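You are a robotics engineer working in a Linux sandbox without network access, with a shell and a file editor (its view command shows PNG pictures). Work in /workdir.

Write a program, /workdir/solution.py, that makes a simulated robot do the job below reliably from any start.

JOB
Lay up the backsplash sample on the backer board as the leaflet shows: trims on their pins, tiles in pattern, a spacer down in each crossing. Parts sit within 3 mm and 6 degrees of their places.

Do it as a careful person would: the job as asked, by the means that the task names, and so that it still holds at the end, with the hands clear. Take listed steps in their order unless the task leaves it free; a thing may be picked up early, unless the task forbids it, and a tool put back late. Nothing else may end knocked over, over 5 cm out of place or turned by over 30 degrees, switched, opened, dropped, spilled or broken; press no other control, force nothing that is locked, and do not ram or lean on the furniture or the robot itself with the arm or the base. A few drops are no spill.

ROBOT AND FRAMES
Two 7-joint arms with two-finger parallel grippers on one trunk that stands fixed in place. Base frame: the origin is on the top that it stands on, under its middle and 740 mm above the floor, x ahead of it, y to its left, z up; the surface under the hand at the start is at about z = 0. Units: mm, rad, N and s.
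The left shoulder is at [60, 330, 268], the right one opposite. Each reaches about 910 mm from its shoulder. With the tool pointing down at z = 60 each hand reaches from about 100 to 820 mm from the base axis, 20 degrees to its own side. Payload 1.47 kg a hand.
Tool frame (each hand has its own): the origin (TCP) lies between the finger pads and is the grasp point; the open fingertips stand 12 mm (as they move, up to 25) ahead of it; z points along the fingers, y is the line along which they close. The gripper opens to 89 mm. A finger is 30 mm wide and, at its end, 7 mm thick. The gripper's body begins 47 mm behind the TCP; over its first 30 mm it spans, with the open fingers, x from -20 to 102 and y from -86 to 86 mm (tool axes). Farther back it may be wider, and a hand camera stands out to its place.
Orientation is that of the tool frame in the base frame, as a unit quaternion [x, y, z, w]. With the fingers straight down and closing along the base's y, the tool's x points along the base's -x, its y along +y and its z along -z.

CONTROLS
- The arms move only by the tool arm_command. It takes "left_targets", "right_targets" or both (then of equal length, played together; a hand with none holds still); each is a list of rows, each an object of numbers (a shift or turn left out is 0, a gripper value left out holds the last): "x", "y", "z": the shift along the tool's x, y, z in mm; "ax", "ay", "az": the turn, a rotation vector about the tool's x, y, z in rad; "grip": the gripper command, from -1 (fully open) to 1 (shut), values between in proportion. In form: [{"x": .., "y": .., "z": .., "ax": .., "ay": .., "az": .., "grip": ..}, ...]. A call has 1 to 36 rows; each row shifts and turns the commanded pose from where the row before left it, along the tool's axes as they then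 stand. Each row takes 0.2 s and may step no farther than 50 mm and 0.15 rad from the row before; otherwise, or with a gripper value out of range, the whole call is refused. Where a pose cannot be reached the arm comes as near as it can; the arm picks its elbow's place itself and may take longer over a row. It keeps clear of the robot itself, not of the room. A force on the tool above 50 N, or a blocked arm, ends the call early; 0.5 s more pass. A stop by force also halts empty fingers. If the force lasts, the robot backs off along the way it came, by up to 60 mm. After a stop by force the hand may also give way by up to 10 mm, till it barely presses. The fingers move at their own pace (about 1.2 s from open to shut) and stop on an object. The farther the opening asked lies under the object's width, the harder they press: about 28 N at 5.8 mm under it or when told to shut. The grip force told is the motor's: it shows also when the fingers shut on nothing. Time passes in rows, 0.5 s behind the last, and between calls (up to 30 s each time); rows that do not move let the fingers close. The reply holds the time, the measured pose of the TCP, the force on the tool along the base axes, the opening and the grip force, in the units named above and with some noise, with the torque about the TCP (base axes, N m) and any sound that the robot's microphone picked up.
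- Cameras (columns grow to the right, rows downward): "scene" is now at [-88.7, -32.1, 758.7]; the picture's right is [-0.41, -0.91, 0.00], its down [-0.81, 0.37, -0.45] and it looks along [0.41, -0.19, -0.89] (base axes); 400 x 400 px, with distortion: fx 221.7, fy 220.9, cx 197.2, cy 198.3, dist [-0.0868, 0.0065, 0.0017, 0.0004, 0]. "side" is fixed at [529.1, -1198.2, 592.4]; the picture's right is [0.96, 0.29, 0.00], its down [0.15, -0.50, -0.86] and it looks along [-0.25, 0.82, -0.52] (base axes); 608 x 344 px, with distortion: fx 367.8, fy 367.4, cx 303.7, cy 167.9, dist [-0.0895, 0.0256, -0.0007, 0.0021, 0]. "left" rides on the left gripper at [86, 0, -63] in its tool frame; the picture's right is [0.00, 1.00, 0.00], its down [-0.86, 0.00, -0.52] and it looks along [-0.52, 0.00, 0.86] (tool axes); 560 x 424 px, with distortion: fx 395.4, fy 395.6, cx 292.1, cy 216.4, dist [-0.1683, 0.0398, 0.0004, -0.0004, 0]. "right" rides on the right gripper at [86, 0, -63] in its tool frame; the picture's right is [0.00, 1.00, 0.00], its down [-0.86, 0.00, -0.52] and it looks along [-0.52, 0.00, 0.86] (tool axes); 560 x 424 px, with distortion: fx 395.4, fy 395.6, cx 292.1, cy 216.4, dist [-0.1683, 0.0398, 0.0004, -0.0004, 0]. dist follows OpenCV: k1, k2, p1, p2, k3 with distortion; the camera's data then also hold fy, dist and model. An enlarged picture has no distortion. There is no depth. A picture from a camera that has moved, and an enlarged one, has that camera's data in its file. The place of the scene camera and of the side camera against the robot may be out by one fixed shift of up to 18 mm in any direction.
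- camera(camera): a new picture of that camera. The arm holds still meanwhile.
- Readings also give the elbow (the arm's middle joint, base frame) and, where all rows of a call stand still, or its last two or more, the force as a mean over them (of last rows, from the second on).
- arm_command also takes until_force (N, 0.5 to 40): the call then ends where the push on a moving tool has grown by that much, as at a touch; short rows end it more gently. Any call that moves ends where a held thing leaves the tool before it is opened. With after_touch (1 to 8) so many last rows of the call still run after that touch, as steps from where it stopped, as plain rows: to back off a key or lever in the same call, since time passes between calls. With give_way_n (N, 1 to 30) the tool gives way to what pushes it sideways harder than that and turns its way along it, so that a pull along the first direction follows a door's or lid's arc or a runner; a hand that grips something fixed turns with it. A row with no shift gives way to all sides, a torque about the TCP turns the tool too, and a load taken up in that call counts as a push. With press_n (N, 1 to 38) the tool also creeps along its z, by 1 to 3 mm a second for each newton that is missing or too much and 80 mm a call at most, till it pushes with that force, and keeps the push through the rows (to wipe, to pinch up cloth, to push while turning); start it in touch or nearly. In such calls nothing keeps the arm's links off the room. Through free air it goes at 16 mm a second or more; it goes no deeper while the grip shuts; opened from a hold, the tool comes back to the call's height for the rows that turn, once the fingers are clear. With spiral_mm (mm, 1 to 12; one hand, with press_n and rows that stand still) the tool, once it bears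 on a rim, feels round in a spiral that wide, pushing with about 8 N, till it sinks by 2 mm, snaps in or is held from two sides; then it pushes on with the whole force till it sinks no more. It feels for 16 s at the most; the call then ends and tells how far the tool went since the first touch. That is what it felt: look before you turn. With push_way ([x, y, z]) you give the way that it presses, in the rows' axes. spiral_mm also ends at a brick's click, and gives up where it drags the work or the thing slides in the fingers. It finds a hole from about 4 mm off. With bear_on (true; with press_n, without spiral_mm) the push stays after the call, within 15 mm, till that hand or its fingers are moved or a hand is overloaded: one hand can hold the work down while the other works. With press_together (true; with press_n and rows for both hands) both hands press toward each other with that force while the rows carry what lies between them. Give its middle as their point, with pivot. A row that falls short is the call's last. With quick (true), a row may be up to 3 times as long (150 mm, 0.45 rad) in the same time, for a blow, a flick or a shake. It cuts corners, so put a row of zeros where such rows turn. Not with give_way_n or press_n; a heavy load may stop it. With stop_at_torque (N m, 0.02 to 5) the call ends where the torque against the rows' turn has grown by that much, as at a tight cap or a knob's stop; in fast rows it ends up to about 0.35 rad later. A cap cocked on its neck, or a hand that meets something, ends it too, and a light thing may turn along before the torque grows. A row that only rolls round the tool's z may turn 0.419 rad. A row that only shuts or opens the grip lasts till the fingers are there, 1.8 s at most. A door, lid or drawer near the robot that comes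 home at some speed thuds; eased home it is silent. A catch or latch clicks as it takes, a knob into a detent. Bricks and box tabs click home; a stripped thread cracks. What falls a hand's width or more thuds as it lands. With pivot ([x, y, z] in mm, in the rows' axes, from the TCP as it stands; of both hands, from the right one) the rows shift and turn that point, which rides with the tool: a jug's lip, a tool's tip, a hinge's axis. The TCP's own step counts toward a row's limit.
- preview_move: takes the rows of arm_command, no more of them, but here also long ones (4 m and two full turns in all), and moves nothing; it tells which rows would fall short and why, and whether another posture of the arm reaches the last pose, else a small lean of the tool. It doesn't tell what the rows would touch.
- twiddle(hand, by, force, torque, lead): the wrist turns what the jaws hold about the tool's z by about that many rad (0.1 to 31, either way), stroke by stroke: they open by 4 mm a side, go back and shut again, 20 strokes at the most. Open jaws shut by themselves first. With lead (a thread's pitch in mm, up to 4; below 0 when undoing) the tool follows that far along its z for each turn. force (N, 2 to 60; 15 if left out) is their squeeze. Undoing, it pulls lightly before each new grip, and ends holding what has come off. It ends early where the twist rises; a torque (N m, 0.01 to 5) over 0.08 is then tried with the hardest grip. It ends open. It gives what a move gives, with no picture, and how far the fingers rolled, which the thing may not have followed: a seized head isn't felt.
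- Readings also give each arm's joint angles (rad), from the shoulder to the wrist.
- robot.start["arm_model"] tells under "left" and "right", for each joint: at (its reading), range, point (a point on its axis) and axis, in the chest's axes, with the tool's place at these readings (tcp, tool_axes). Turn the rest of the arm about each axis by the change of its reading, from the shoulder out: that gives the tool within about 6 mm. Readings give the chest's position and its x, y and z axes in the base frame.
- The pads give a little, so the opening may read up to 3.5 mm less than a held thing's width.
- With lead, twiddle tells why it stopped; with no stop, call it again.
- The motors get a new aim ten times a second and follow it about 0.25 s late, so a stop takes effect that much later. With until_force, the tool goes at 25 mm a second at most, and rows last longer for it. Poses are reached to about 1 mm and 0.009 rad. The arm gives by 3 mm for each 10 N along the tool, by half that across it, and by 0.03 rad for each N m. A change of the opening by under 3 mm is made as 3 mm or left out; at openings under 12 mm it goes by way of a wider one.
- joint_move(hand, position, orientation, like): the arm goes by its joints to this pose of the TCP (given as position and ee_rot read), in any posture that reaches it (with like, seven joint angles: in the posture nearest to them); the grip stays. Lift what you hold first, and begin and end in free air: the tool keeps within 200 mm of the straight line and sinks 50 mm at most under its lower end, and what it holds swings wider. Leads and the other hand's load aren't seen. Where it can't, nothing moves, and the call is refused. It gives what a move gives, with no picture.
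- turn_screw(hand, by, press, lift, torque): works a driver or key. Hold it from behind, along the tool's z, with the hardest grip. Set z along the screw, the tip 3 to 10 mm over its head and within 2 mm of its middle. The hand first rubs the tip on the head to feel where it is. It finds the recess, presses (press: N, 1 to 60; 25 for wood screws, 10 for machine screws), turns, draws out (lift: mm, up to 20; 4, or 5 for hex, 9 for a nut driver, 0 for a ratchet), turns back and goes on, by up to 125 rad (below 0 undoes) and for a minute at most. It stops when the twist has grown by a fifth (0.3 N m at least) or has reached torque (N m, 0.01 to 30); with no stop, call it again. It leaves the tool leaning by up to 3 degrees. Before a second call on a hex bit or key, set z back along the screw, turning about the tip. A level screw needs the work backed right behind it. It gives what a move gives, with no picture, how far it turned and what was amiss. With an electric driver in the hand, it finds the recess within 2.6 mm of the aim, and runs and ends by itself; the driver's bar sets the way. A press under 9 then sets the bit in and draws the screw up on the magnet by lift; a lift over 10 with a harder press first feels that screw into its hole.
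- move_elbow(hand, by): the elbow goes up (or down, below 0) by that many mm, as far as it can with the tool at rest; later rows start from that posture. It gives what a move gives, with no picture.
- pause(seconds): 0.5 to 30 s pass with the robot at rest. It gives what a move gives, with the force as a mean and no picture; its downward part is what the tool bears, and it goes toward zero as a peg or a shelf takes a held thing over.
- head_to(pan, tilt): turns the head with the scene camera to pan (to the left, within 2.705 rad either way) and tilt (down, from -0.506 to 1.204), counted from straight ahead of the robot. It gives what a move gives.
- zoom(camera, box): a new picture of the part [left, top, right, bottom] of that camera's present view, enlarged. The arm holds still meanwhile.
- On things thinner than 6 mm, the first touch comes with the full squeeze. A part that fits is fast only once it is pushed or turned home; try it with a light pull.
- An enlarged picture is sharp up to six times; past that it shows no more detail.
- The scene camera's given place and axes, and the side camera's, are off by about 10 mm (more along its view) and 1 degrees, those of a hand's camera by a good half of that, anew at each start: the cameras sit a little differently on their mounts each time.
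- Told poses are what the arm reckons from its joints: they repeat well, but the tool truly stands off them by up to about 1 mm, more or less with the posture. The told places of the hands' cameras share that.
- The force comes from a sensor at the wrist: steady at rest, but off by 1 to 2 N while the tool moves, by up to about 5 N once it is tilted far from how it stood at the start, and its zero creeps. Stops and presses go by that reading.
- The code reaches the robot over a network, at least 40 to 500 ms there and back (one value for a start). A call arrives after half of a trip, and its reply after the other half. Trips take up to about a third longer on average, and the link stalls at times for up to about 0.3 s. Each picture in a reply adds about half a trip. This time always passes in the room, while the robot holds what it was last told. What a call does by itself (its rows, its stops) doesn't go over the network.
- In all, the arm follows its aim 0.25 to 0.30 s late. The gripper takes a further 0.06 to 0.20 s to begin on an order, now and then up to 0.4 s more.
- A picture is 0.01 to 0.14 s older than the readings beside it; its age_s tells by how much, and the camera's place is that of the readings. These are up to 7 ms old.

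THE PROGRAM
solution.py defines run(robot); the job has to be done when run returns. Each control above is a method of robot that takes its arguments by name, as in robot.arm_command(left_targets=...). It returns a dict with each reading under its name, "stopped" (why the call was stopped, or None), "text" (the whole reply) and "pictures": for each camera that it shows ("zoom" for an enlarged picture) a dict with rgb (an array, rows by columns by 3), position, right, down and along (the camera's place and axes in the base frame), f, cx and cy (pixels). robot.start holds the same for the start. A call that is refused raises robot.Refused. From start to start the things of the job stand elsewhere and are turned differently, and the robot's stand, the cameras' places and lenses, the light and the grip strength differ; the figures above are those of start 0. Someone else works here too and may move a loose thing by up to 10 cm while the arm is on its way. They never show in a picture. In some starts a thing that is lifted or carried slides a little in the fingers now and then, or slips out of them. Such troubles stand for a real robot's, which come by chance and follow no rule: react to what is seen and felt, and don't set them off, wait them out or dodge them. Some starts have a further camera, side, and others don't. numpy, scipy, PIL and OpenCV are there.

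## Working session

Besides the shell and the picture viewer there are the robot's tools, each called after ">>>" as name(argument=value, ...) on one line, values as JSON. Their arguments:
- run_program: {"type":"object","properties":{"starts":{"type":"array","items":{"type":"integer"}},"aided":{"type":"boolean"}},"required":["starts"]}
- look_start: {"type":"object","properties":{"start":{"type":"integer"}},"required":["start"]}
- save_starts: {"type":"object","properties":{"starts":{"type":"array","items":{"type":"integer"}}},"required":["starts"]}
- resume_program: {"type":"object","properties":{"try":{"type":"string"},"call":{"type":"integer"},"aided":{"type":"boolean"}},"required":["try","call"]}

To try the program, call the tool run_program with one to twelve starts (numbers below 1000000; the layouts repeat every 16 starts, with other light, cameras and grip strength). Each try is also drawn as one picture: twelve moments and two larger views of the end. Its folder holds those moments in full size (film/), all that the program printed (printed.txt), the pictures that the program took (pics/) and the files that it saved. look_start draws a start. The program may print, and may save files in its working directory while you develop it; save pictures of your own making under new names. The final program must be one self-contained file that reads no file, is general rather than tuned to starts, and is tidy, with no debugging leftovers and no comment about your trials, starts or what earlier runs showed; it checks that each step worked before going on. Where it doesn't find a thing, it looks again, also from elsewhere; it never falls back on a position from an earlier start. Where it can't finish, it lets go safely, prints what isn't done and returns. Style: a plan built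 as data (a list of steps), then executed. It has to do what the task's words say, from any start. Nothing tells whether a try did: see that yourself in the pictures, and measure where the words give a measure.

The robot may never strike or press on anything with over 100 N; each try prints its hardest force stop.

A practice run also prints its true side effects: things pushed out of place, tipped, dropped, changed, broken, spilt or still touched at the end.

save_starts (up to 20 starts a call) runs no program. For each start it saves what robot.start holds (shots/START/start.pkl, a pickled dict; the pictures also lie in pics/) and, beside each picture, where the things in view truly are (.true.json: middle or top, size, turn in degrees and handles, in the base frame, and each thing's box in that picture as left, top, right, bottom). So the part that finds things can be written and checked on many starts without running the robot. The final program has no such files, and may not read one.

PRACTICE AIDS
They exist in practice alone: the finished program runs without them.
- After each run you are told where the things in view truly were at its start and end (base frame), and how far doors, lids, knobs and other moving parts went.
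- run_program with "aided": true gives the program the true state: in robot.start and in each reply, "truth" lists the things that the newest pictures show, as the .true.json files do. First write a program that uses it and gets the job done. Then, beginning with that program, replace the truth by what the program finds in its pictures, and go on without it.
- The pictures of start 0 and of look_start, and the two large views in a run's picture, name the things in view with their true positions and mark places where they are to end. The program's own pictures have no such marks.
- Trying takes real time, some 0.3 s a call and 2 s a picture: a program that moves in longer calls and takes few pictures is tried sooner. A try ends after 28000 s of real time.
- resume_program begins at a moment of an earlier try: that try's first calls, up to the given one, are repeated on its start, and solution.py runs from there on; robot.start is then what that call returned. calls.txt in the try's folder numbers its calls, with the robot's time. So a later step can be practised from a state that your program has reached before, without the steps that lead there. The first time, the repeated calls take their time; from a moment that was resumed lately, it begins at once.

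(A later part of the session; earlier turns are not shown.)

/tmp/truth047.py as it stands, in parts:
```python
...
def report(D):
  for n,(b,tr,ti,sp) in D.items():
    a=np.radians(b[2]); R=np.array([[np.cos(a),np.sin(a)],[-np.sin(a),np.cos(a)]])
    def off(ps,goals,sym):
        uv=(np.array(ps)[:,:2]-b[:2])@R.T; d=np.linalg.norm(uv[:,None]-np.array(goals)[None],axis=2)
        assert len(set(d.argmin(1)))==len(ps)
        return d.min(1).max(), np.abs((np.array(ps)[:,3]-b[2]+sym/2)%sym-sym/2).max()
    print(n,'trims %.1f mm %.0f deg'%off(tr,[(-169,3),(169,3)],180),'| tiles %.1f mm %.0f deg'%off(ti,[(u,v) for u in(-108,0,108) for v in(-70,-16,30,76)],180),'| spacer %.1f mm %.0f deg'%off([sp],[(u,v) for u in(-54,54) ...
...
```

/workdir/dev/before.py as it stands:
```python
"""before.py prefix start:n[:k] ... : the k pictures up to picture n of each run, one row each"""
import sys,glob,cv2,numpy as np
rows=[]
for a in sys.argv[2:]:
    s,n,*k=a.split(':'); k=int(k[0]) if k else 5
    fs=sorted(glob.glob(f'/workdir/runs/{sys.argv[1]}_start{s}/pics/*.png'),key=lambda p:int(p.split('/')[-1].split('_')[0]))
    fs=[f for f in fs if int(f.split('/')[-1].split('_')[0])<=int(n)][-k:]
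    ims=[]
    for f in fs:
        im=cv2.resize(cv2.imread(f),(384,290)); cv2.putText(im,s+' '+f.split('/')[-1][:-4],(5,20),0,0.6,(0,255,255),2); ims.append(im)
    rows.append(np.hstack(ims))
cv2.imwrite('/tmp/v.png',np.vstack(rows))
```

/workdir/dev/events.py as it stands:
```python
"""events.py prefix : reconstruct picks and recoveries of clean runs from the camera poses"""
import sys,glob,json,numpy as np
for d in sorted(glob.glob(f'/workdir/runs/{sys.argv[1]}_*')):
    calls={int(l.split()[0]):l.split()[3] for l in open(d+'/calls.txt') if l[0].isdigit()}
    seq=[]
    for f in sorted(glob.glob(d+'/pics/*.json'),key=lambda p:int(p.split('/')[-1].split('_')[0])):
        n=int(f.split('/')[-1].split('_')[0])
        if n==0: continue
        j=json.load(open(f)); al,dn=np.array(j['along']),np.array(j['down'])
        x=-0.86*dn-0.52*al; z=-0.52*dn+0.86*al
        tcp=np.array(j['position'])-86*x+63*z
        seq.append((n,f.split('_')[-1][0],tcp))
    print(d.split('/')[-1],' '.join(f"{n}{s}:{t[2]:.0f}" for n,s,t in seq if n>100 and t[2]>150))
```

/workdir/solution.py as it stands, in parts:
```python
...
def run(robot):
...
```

View /tmp/v1.png

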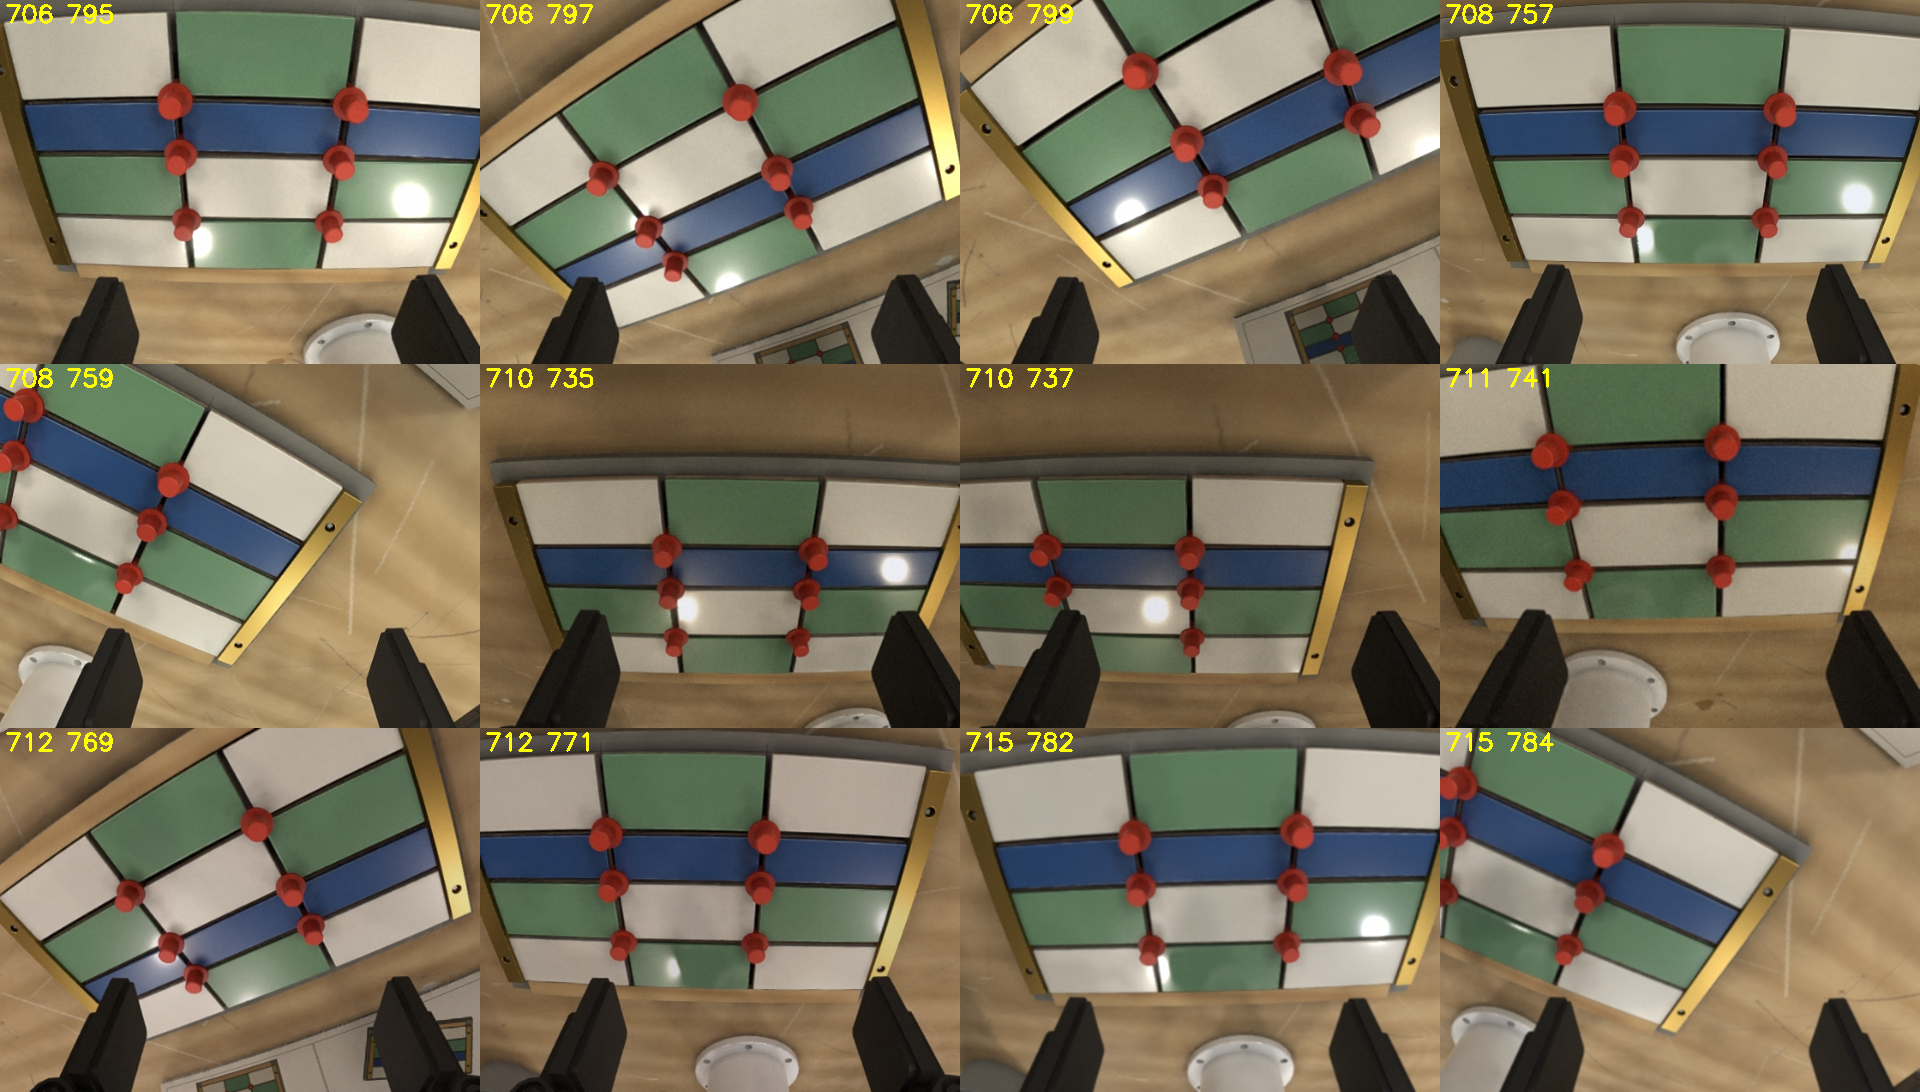

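View /tmp/v.png

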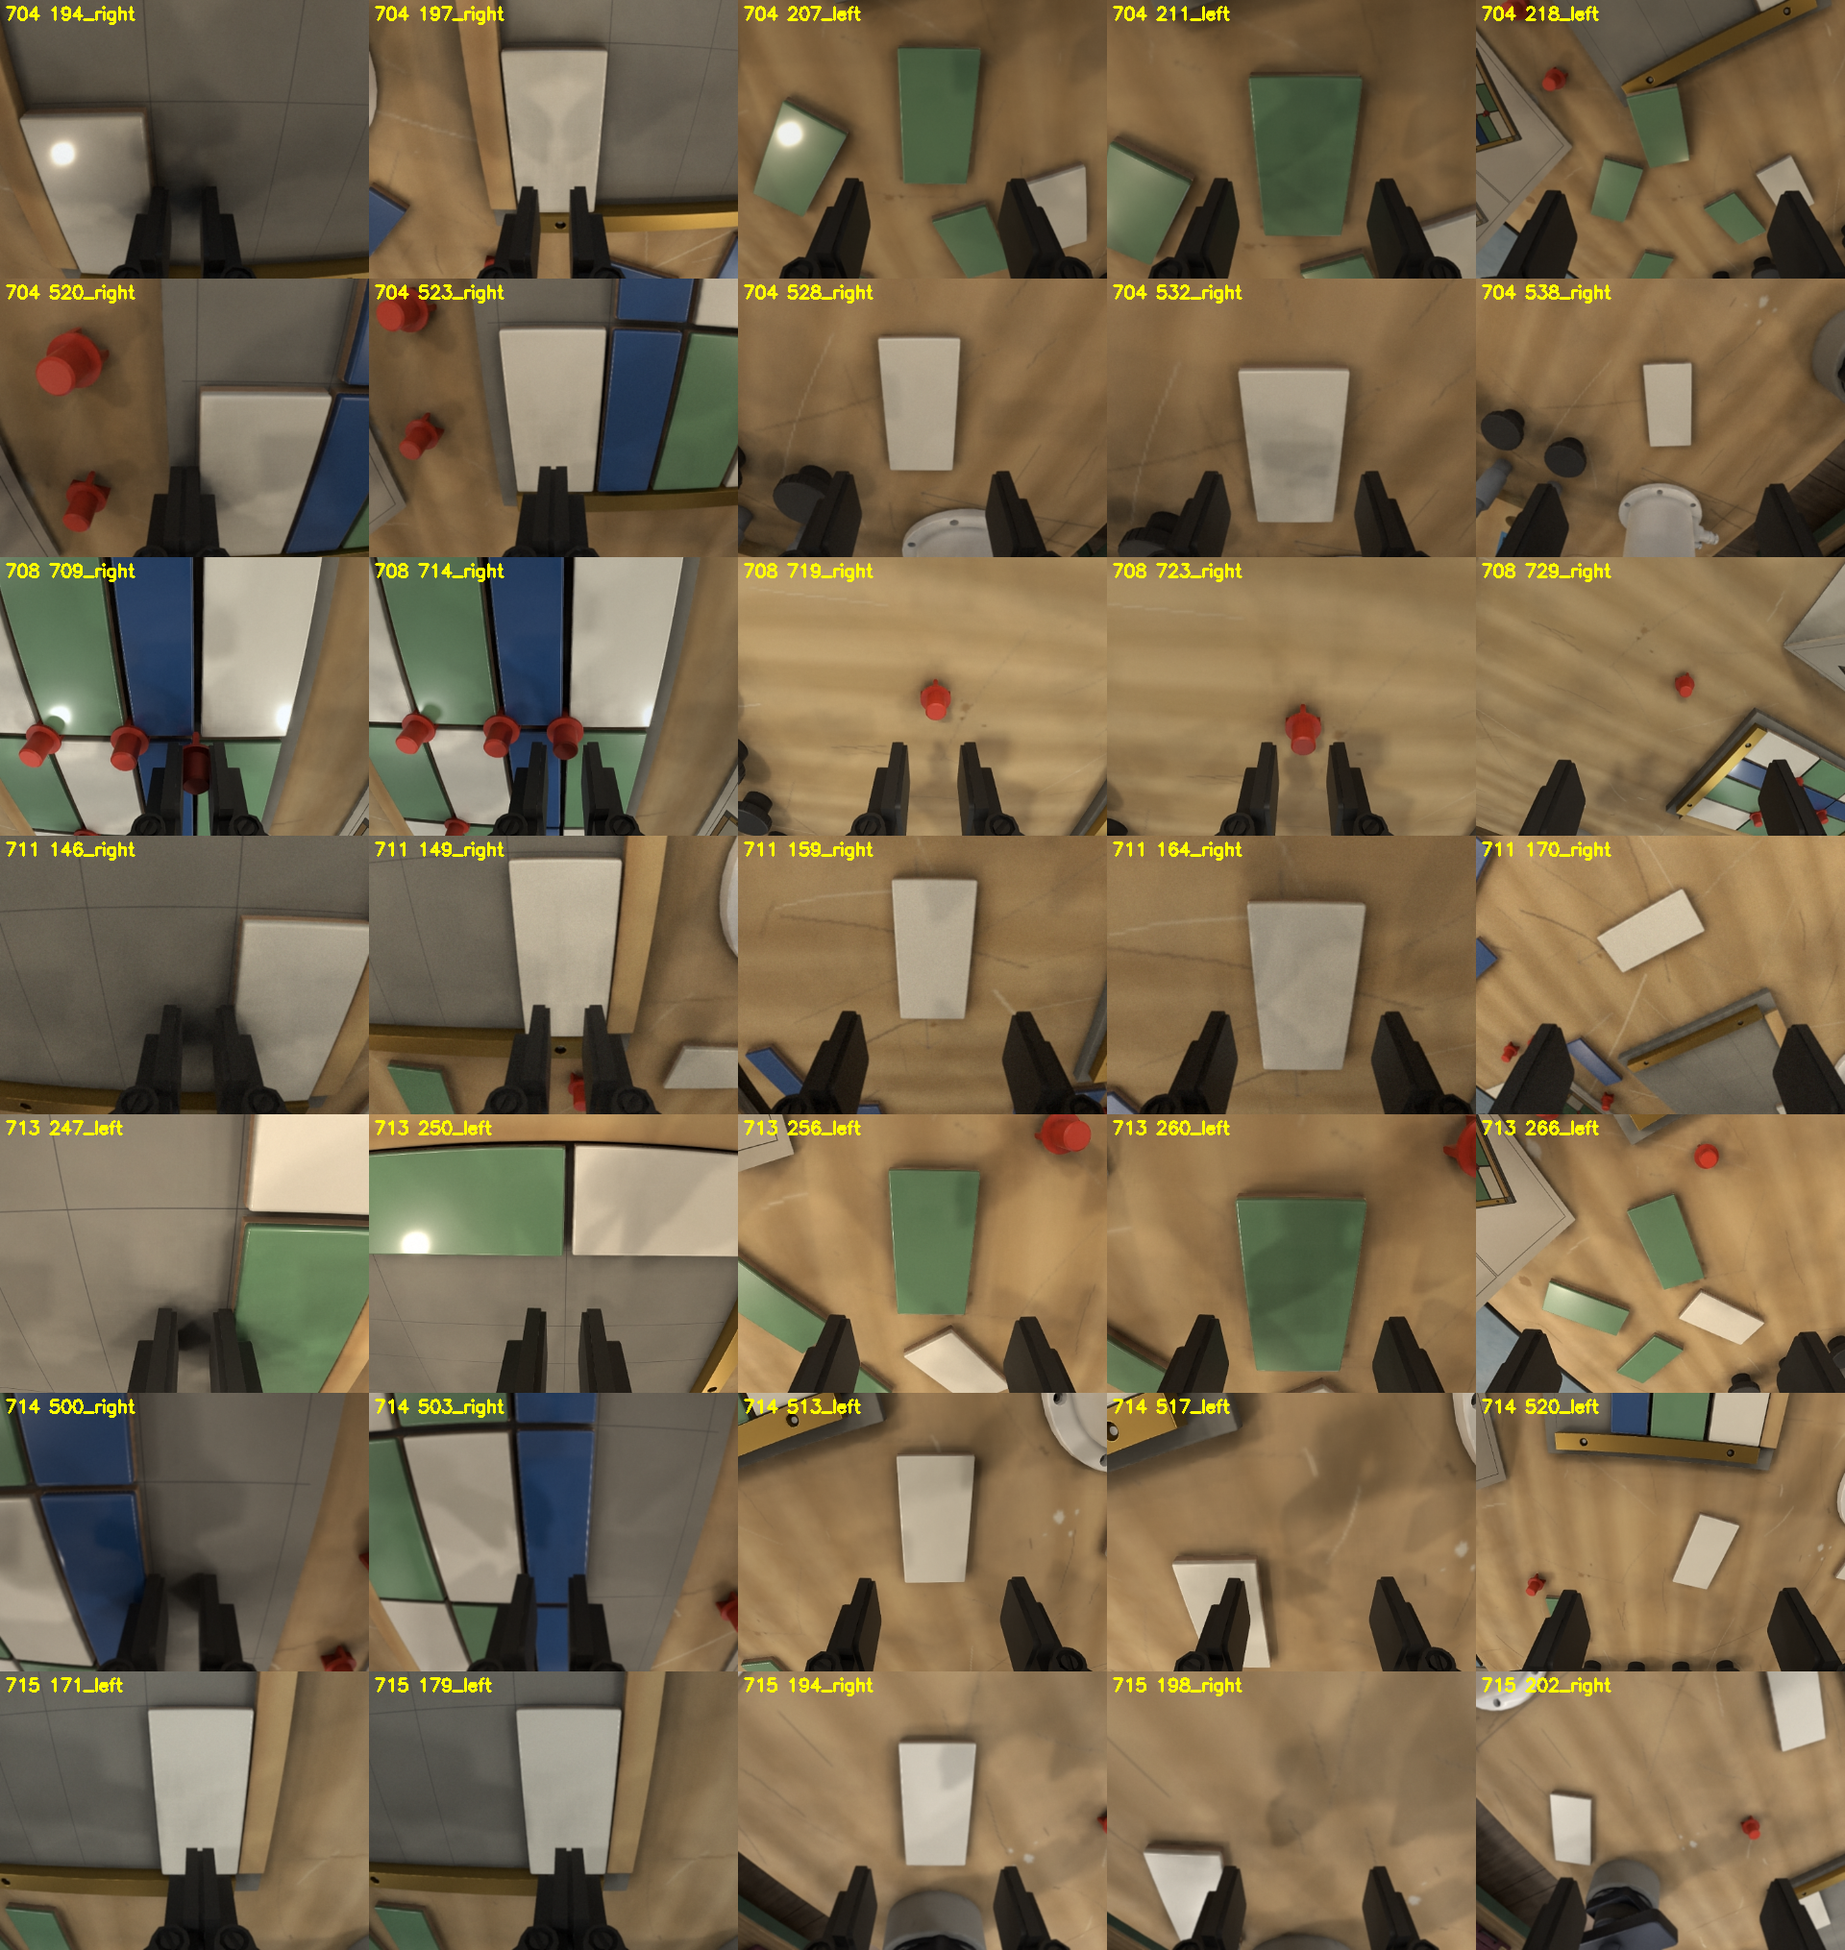

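```bash
cd /workdir && export OMP_NUM_THREADS=1 && python3 dev/before.py 047 706:116 706:152 712:346 712:538 713:133
```

```text
(no output)
```

View /tmp/v.png

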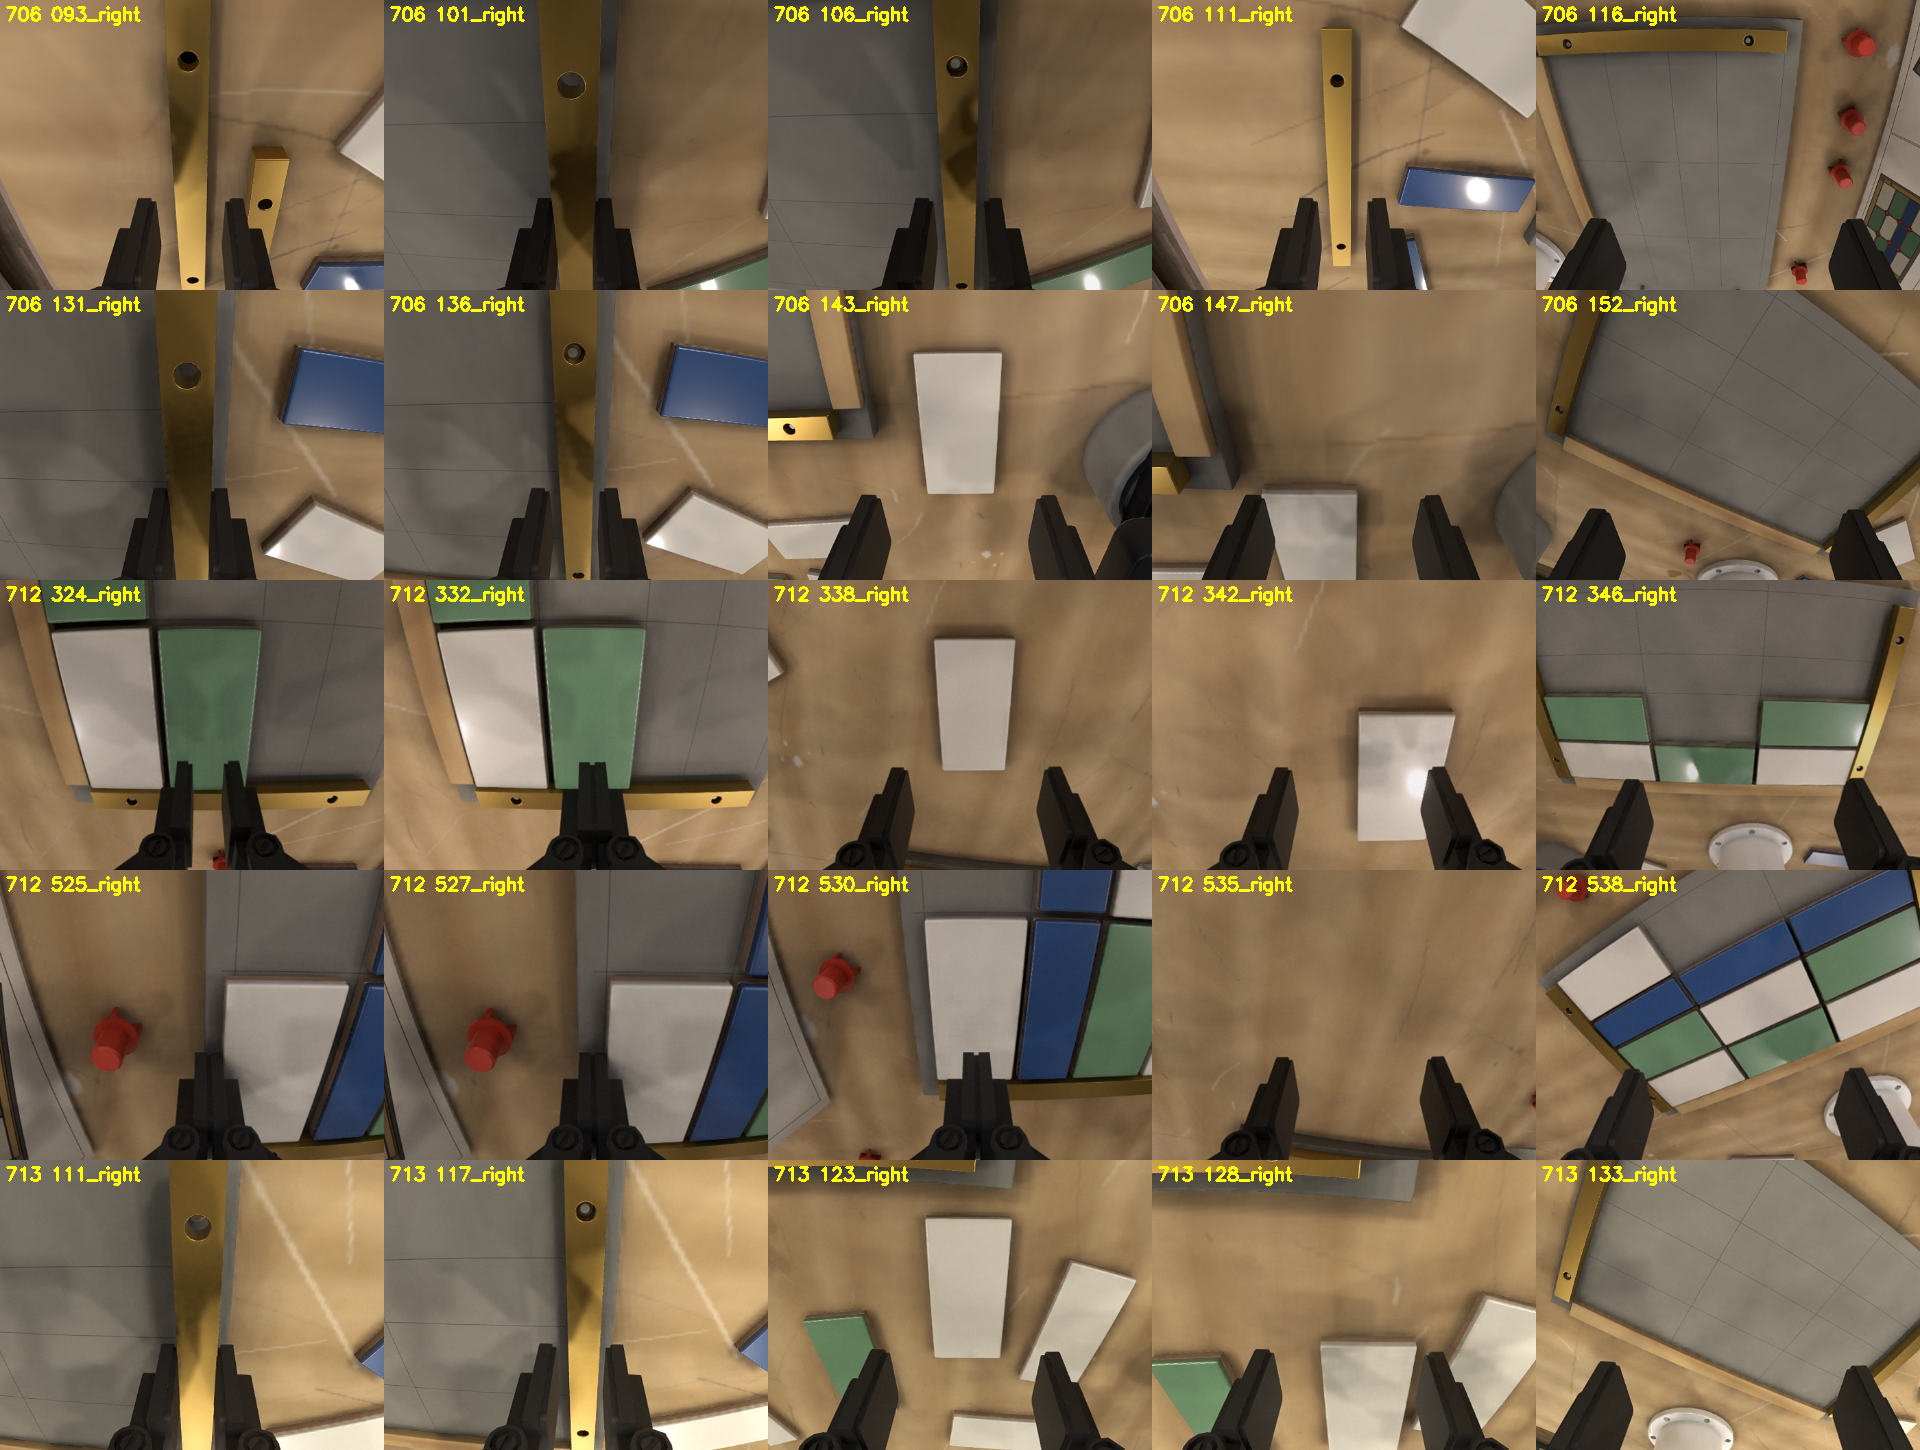

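>>> run_program(starts=[716,717,718,719,725])

```text
start 716: the program ran to its end; ended at 1097 s after 736 calls; force stops 0; side effects: none; picture: runs/048_start716/film.png
truly, at the start (base frame, mm): backer board middle [312.0, -190.0, 11.0], turned -90.0 degrees; edge trim middle [320.0, -575.0, 6.0], turned -90.0 degrees; edge trim middle [430.0, -643.0, 6.0], turned 107.0 degrees; wall tile middle [165.0, -595.0, 5.0], turned -83.0 degrees; wall tile middle [537.0, 268.0, 5.0], turned -52.0 degrees; wall tile middle [282.0, 215.0, 5.0], turned -82.0 degrees; wall tile middle [456.0, 111.0, 5.0], turned -97.0 degrees; wall tile middle [260.0, 67.0, 5.0], turned -87.0 degrees; wall tile middle [376.0, 263.0, 5.0], turned -107.0 degrees; liner tile middle [427.0, -491.0, 5.0], turned -86.0 degrees; liner tile middle [216.0, -477.0, 5.0], turned 37.0 degrees; liner tile middle [152.0, -140.0, 5.0], turned -87.0 degrees; wall tile middle [175.0, 262.0, 5.0], turned 75.0 degrees; wall tile middle [340.0, 66.0, 5.0], turned -84.0 degrees; wall tile middle [131.0, 59.0, 5.0], turned 94.0 degrees; cross spacer middle [528.0, 128.0, 14.0], turned 73.0 degrees
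truly, at the end (base frame, mm): backer board middle [312.0, -190.0, 11.0], turned -90.0 degrees; edge trim middle [316.0, -20.0, 19.0], turned -90.0 degrees; edge trim middle [316.0, -359.0, 19.0], turned 90.0 degrees; wall tile middle [241.0, -299.0, 17.0], turned -90.0 degrees; wall tile middle [389.0, -190.0, 17.0], turned -90.0 degrees; wall tile middle [389.0, -82.0, 17.0], turned -90.0 degrees; wall tile middle [296.0, -81.0, 17.0], turned -90.0 degrees; wall tile middle [242.0, -81.0, 17.0], turned -90.0 degrees; wall tile middle [297.0, -299.0, 17.0], turned -90.0 degrees; liner tile middle [343.0, -81.0, 17.0], turned -90.0 degrees; liner tile middle [343.0, -190.0, 17.0], turned 90.0 degrees; liner tile middle [343.0, -298.0, 17.0], turned -90.0 degrees; wall tile middle [389.0, -298.0, 17.0], turned 90.0 degrees; wall tile middle [243.0, -190.0, 17.0], turned -90.0 degrees; wall tile middle [297.0, -190.0, 17.0], turned 90.0 degrees; cross spacer middle [324.0, -136.0, 27.0], turned 89.0 degrees
The sample is laid up.

start 717: the program ran to its end; ended at 903 s after 681 calls; force stops 0; side effects: none; picture: runs/048_start717/film.png
truly, at the start (base frame, mm): backer board middle [312.0, -290.0, 11.0], turned -90.0 degrees; edge trim middle [327.0, -679.0, 6.0], turned -90.0 degrees; edge trim middle [284.0, -750.0, 6.0], turned -82.0 degrees; wall tile middle [112.0, -186.0, 5.0], turned -58.0 degrees; wall tile middle [401.0, 138.0, 5.0], turned 24.0 degrees; wall tile middle [259.0, 168.0, 5.0], turned -165.0 degrees; wall tile middle [573.0, 40.0, 5.0], turned -6.0 degrees; wall tile middle [281.0, 25.0, 5.0], turned -71.0 degrees; wall tile middle [583.0, 150.0, 5.0], turned 176.0 degrees; liner tile middle [447.0,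 -571.0, 5.0], turned -107.0 degrees; liner tile middle [366.0, -572.0, 5.0], turned -72.0 degrees; liner tile middle [225.0, -592.0, 5.0], turned -102.0 degrees; wall tile middle [140.0, 149.0, 5.0], turned -66.0 degrees; wall tile middle [425.0, -26.0, 5.0], turned -97.0 degrees; wall tile middle [151.0, -48.0, 5.0], turned -88.0 degrees; cross spacer middle [559.0, -44.0, 14.0], turned 47.0 degrees
truly, at the end (base frame, mm): backer board middle [312.0, -290.0, 11.0], turned -90.0 degrees; edge trim middle [315.0, -120.0, 19.0], turned -90.0 degrees; edge trim middle [315.0, -460.0, 19.0], turned -90.0 degrees; wall tile middle [389.0, -398.0, 17.0], turned -90.0 degrees; wall tile middle [297.0, -182.0, 17.0], turned 90.0 degrees; wall tile middle [389.0, -182.0, 17.0], turned -90.0 degrees; wall tile middle [297.0, -398.0, 17.0], turned -89.0 degrees; wall tile middle [242.0, -182.0, 17.0], turned -90.0 degrees; wall tile middle [389.0, -290.0, 17.0], turned 90.0 degrees; liner tile middle [342.0, -398.0, 17.0], turned -90.0 degrees; liner tile middle [343.0, -181.0, 17.0], turned -90.0 degrees; liner tile middle [342.0, -290.0, 17.0], turned -90.0 degrees; wall tile middle [296.0, -290.0, 17.0], turned -90.0 degrees; wall tile middle [242.0, -289.0, 17.0], turned -90.0 degrees; wall tile middle [242.0, -397.0, 17.0], turned -90.0 degrees; cross spacer middle [362.0, -236.0, 27.0], turned 90.0 degrees
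The sample is laid up.

start 718: the program ran to its end; ended at 1150 s after 723 calls; force stops 0; side effects: none; picture: runs/048_start718/film.png
truly, at the start (base frame, mm): backer board middle [312.0, -190.0, 11.0], turned -90.0 degrees; edge trim middle [302.0, -585.0, 6.0], turned -89.0 degrees; edge trim middle [298.0, -665.0, 6.0], turned -89.0 degrees; wall tile middle [188.0, -452.0, 5.0], turned 104.0 degrees; wall tile middle [545.0, 212.0, 5.0], turned 116.0 degrees; wall tile middle [295.0, 237.0, 5.0], turned -89.0 degrees; wall tile middle [460.0, 82.0, 5.0], turned -100.0 degrees; wall tile middle [300.0, 49.0, 5.0], turned -178.0 degrees; wall tile middle [380.0, 252.0, 5.0], turned -72.0 degrees; liner tile middle [544.0, -540.0, 5.0], turned 85.0 degrees; liner tile middle [431.0, -448.0, 5.0], turned -84.0 degrees; liner tile middle [327.0, -487.0, 5.0], turned -113.0 degrees; wall tile middle [32.0, 143.0, 5.0], turned -165.0 degrees; wall tile middle [108.0, -123.0, 5.0], turned -94.0 degrees; wall tile middle [190.0, 138.0, 5.0], turned -163.0 degrees; cross spacer middle [479.0, -8.0, 14.0], turned -26.0 degrees
truly, at the end (base frame, mm): backer board middle [312.0, -190.0, 11.0], turned -90.0 degrees; edge trim middle [315.0, -359.0, 19.0], turned -90.0 degrees; edge trim middle [315.0, -21.0, 19.0], turned -90.0 degrees; wall tile middle [242.0, -299.0, 17.0], turned 90.0 degrees; wall tile middle [389.0, -190.0, 17.0], turned 90.0 degrees; wall tile middle [297.0, -190.0, 17.0], turned -90.0 degrees; wall tile middle [242.0, -190.0, 17.0], turned -90.0 degrees; wall tile middle [243.0, -82.0, 17.0], turned -90.0 degrees; wall tile middle [297.0, -81.0, 17.0], turned -89.0 degrees; liner tile middle [343.0,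 -190.0, 17.0], turned 91.0 degrees; liner tile middle [343.0, -82.0, 17.0], turned -90.0 degrees; liner tile middle [343.0, -298.0, 17.0], turned -90.0 degrees; wall tile middle [388.0, -298.0, 17.0], turned -90.0 degrees; wall tile middle [297.0, -299.0, 17.0], turned -90.0 degrees; wall tile middle [389.0, -82.0, 17.0], turned -90.0 degrees; cross spacer middle [269.0, -245.0, 27.0], turned -3.0 degrees
The sample is laid up.

start 719: the program ran to its end; ended at 917 s after 688 calls; force stops 0; side effects: none; picture: runs/048_start719/film.png
truly, at the start (base frame, mm): backer board middle [311.0, -292.0, 11.0], turned -89.0 degrees; edge trim middle [257.0, -736.0, 6.0], turned 90.0 degrees; edge trim middle [419.0, -672.0, 6.0], turned -93.0 degrees; wall tile middle [98.0, -559.0, 5.0], turned 149.0 degrees; wall tile middle [580.0, 160.0, 5.0], turned 103.0 degrees; wall tile middle [296.0, 84.0, 5.0], turned -98.0 degrees; wall tile middle [462.0, 11.0, 5.0], turned -92.0 degrees; wall tile middle [82.0, -214.0, 5.0], turned -162.0 degrees; wall tile middle [374.0, 157.0, 5.0], turned -91.0 degrees; liner tile middle [487.0, -540.0, 5.0], turned -11.0 degrees; liner tile middle [309.0, -563.0, 5.0], turned -80.0 degrees; liner tile middle [78.0, -436.0, 5.0], turned 162.0 degrees; wall tile middle [167.0, 127.0, 5.0], turned -83.0 degrees; wall tile middle [387.0, 5.0, 5.0], turned -86.0 degrees; wall tile middle [152.0, -14.0, 5.0], turned 39.0 degrees; cross spacer middle [455.0, 157.0, 14.0], turned -152.0 degrees
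truly, at the end (base frame, mm): backer board middle [311.0, -292.0, 11.0], turned -89.0 degrees; edge trim middle [316.0, -461.0, 19.0], turned 91.0 degrees; edge trim middle [312.0, -123.0, 19.0], turned -89.0 degrees; wall tile middle [242.0, -401.0, 17.0], turned 91.0 degrees; wall tile middle [388.0, -292.0, 17.0], turned 91.0 degrees; wall tile middle [295.0, -293.0, 17.0], turned -90.0 degrees; wall tile middle [295.0, -185.0, 17.0], turned -90.0 degrees; wall tile middle [388.0, -399.0, 17.0], turned -90.0 degrees; wall tile middle [297.0, -401.0, 17.0], turned -90.0 degrees; liner tile middle [343.0, -401.0, 17.0], turned 91.0 degrees; liner tile middle [340.0, -184.0, 17.0], turned -89.0 degrees; liner tile middle [341.0, -292.0, 17.0], turned 91.0 degrees; wall tile middle [387.0, -183.0, 17.0], turned -89.0 degrees; wall tile middle [241.0, -293.0, 17.0], turned -90.0 degrees; wall tile middle [240.0, -184.0, 17.0], turned 91.0 degrees; cross spacer middle [360.0, -346.0, 27.0], turned -179.0 degrees
The sample is laid up.

start 725: the program ran to its end; ended at 1190 s after 864 calls; force stops 0; side effects: none; picture: runs/048_start725/film.png
truly, at the start (base frame, mm): backer board middle [422.0, -7.0, 11.0], turned -179.0 degrees; edge trim middle [38.0, -215.0, 6.0], turned -64.0 degrees; edge trim middle [-4.0, 173.0, 6.0], turned -34.0 degrees; wall tile middle [413.0, 208.0, 5.0], turned 32.0 degrees; wall tile middle [732.0, -273.0, 5.0], turned -169.0 degrees; wall tile middle [900.0, -227.0, 5.0], turned -79.0 degrees; wall tile middle [680.0, -159.0, 5.0], turned -177.0 degrees; wall tile middle [683.0, 36.0, 5.0], turned -86.0 degrees; wall tile middle [817.0, -91.0, 5.0], turned -135.0 degrees; liner tile middle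 [115.0, -2.0, 5.0], turned -174.0 degrees; liner tile middle [94.0, -81.0, 5.0], turned 164.0 degrees; liner tile middle [166.0, 134.0, 5.0], turned 180.0 degrees; wall tile middle [744.0, 234.0, 5.0], turned 151.0 degrees; wall tile middle [687.0, -71.0, 5.0], turned -165.0 degrees; wall tile middle [789.0, 85.0, 5.0], turned -10.0 degrees; cross spacer middle [589.0, -170.0, 14.0], turned -179.0 degrees
truly, at the end (base frame, mm): backer board middle [422.0, -7.0, 11.0], turned -179.0 degrees; edge trim middle [252.0, -13.0, 19.0], turned 1.0 degrees; edge trim middle [591.0, -7.0, 19.0], turned -179.0 degrees; wall tile middle [529.0, 64.0, 17.0], turned 1.0 degrees; wall tile middle [313.0, 6.0, 17.0], turned -179.0 degrees; wall tile middle [315.0, -86.0, 17.0], turned -179.0 degrees; wall tile middle [420.0, 63.0, 17.0], turned -179.0 degrees; wall tile middle [312.0, 60.0, 17.0], turned 1.0 degrees; wall tile middle [423.0, -85.0, 17.0], turned -179.0 degrees; liner tile middle [314.0, -40.0, 17.0], turned -179.0 degrees; liner tile middle [531.0, -36.0, 17.0], turned 2.0 degrees; liner tile middle [423.0, -38.0, 17.0], turned -179.0 degrees; wall tile middle [421.0, 8.0, 17.0], turned -178.0 degrees; wall tile middle [530.0, 11.0, 17.0], turned -179.0 degrees; wall tile middle [532.0, -82.0, 17.0], turned -179.0 degrees; cross spacer middle [475.0, 37.0, 27.0], turned -180.0 degrees
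The sample is laid up.
```

```bash
cd /workdir && cmp solution.py /tmp/final_047.py && echo "solution.py unchanged"; export OMP_NUM_THREADS=1; cat > /tmp/truth048.py <<'E'
import sys; sys.path.insert(0,'/tmp')
from truth047 import report
report({
716:((312,-190,-90),[(316,-20,19,-90),(316,-359,19,90)],[(241,-299,17,-90),(389,-190,17,-90),(389,-82,17,-90),(296,-81,17,-90),(242,-81,17,-90),(297,-299,17,-90),(343,-81,17,-90),(343,-190,17,90),(343,-298,17,-90),(389,-298,17,90),(243,-190,17,-90),(297,-190,17,90)],(324,-136,27,89)),
717:((312,-290,-90),[(315,-120,19,-90),(315,-460,19,-90)],[(389,-398,17,-90),(297,-182,17,90),(389,-182,17,-90),(297,-398,17,-89),(242,-182,17,-90),(389,-290,17,90),(342,-398,17,-90),(343,-181,17,-90),(342,-290,17,-90),(296,-290,17,-90),(242,-289,17,-90),(242,-397,17,-90)],(362,-236,27,90)),
718:((312,-190,-90),[(315,-359,19,-90),(315,-21,19,-90)],[(242,-299,17,90),(389,-190,17,90),(297,-190,17,-90),(242,-190,17,-90),(243,-82,17,-90),(297,-81,17,-89),(343,-190,17,91),(343,-82,17,-90),(343,-298,17,-90),(388,-298,17,-90),(297,-299,17,-90),(389,-82,17,-90)],(269,-245,27,-3)),
719:((311,-292,-89),[(316,-461,19,91),(312,-123,19,-89)],[(242,-401,17,91),(388,-292,17,91),(295,-293,17,-90),(295,-185,17,-90),(388,-399,17,-90),(297,-401,17,-90),(343,-401,17,91),(340,-184,17,-89),(341,-292,17,91),(387,-183,17,-89),(241,-293,17,-90),(240,-184,17,91)],(360,-346,27,-179)),
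725:((422,-7,-179),[(252,-13,19,1),(591,-7,19,-179)],[(529,64,17,1),(313,6,17,-179),(315,-86,17,-179),(420,63,17,-179),(312,60,17,1),(423,-85,17,-179),(314,-40,17,-179),(531,-36,17,2),(423,-38,17,-179),(421,8,17,-178),(530,11,17,-179),(532,-82,17,-179)],(475,37,27,-180)),
})
E
python3 /tmp/truth048.py; python3 dev/events.py 048 | tee /tmp/ev048.txt; python3 - <<'E'
import glob,cv2,numpy as np
ims=[]
for line in open('/tmp/ev048.txt'):
    run,*ev=line.split(); ns=[int(e.split(':')[0][:-1]) for e in ev]
    last=[n for n in ns if n>ns[-1]-12][:2]
    for n in last:
        f=glob.glob(f'runs/{run}/pics/{n}_*.png')[0]
        im=cv2.resize(cv2.imread(f),(480,364)); cv2.putText(im,f'{run[-3:]} {n}',(5,22),0,0.8,(0,255,255),2); ims.append(im)
while len(ims)%4: ims.append(ims[0]*0)
cv2.imwrite('/tmp/v1.png',np.vstack([np.hstack(ims[i:i+4]) for i in range(0,len(ims),4)]))
E
sed -n 108,117p runs/047_start706/calls.txt
```

```text
solution.py unchanged
716 trims 1.4 mm 0 deg | tiles 1.4 mm 0 deg | spacer 1.0 mm 1 deg | z {19} {17} 27
717 trims 1.0 mm 0 deg | tiles 1.4 mm 1 deg | spacer 1.0 mm 0 deg | z {19} {17} 27
718 trims 0.0 mm 0 deg | tiles 1.4 mm 1 deg | spacer 1.0 mm 3 deg | z {19} {17} 27
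719 trims 1.0 mm 0 deg | tiles 2.0 mm 1 deg | spacer 1.3 mm 0 deg | z {19} {17} 27
725 trims 1.1 mm 0 deg | tiles 2.0 mm 1 deg | spacer 0.2 mm 1 deg | z {19} {17} 27
048_start716 122r:201 124r:171 126r:171 642l:170 644l:170 647l:170 784r:171 786r:170 788r:170 791r:170
048_start717 591r:171 593r:171 725r:169 727r:168 729r:169
048_start718 500r:200 502r:170 504r:170 621l:170 623l:170 772r:171 774r:170 776r:170
048_start719 600r:170 602r:170 604r:171 606r:171 734r:170 736r:171 738r:171 740r:171
048_start725 162r:171 782r:171 784r:170 786r:170 788r:171 910r:171 912r:171 915r:171 917r:171
108 220.9 s arm_command
109 222.1 s arm_command
110 222.4 s camera
111 223.8 s arm_command
112 225.7 s arm_command
113 228.6 s joint_move
114 231.5 s joint_move
115 231.8 s preview_move
116 232.2 s camera
117 233.6 s arm_command
```

View /tmp/v1.png

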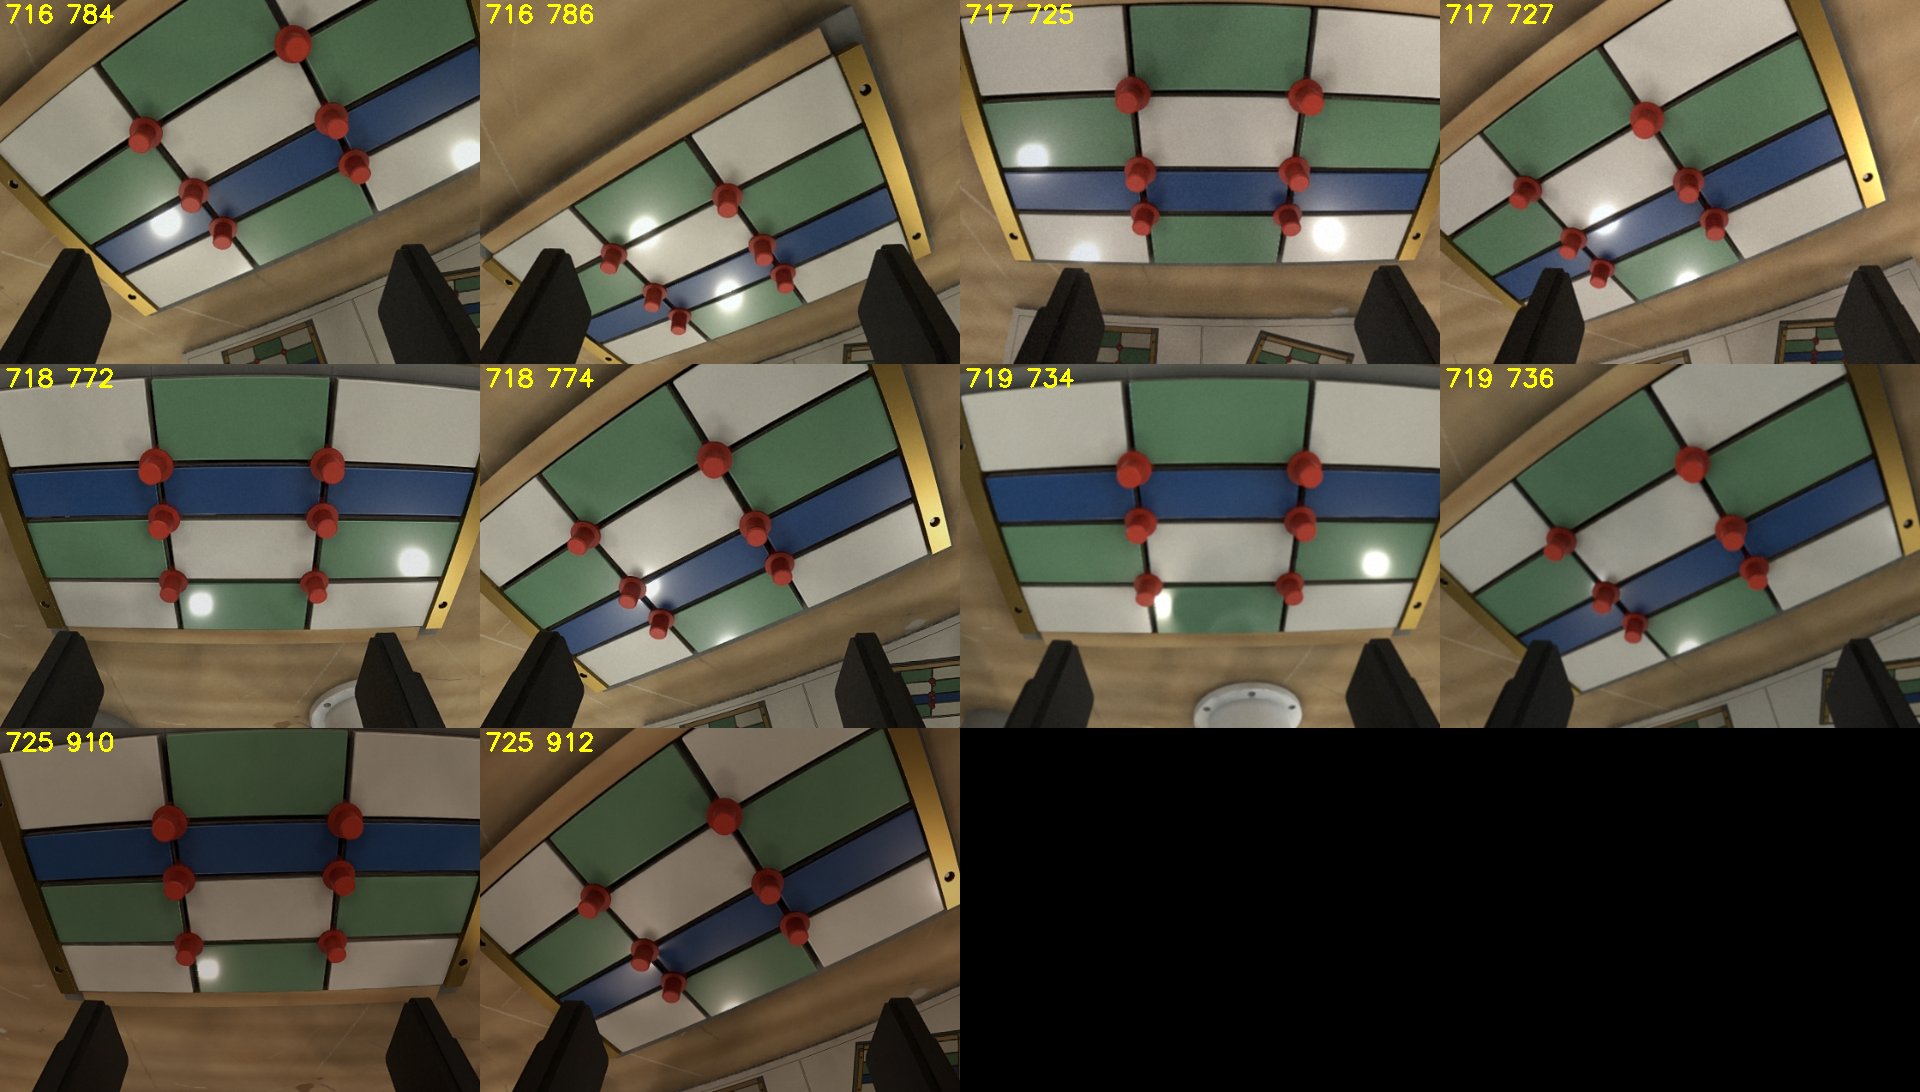

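```bash
cd /workdir && export OMP_NUM_THREADS=1 && cmp solution.py /tmp/final_047.py && cmp solution.py runs/048_start725/solution.py && echo "solution.py is the tried file" && cat runs/04[78]_*/printed.txt | sort | uniq -c && python3 dev/before.py 048 716:122 718:500 725:162
```

```text
solution.py is the tried file
     16 The sample is laid up.
```

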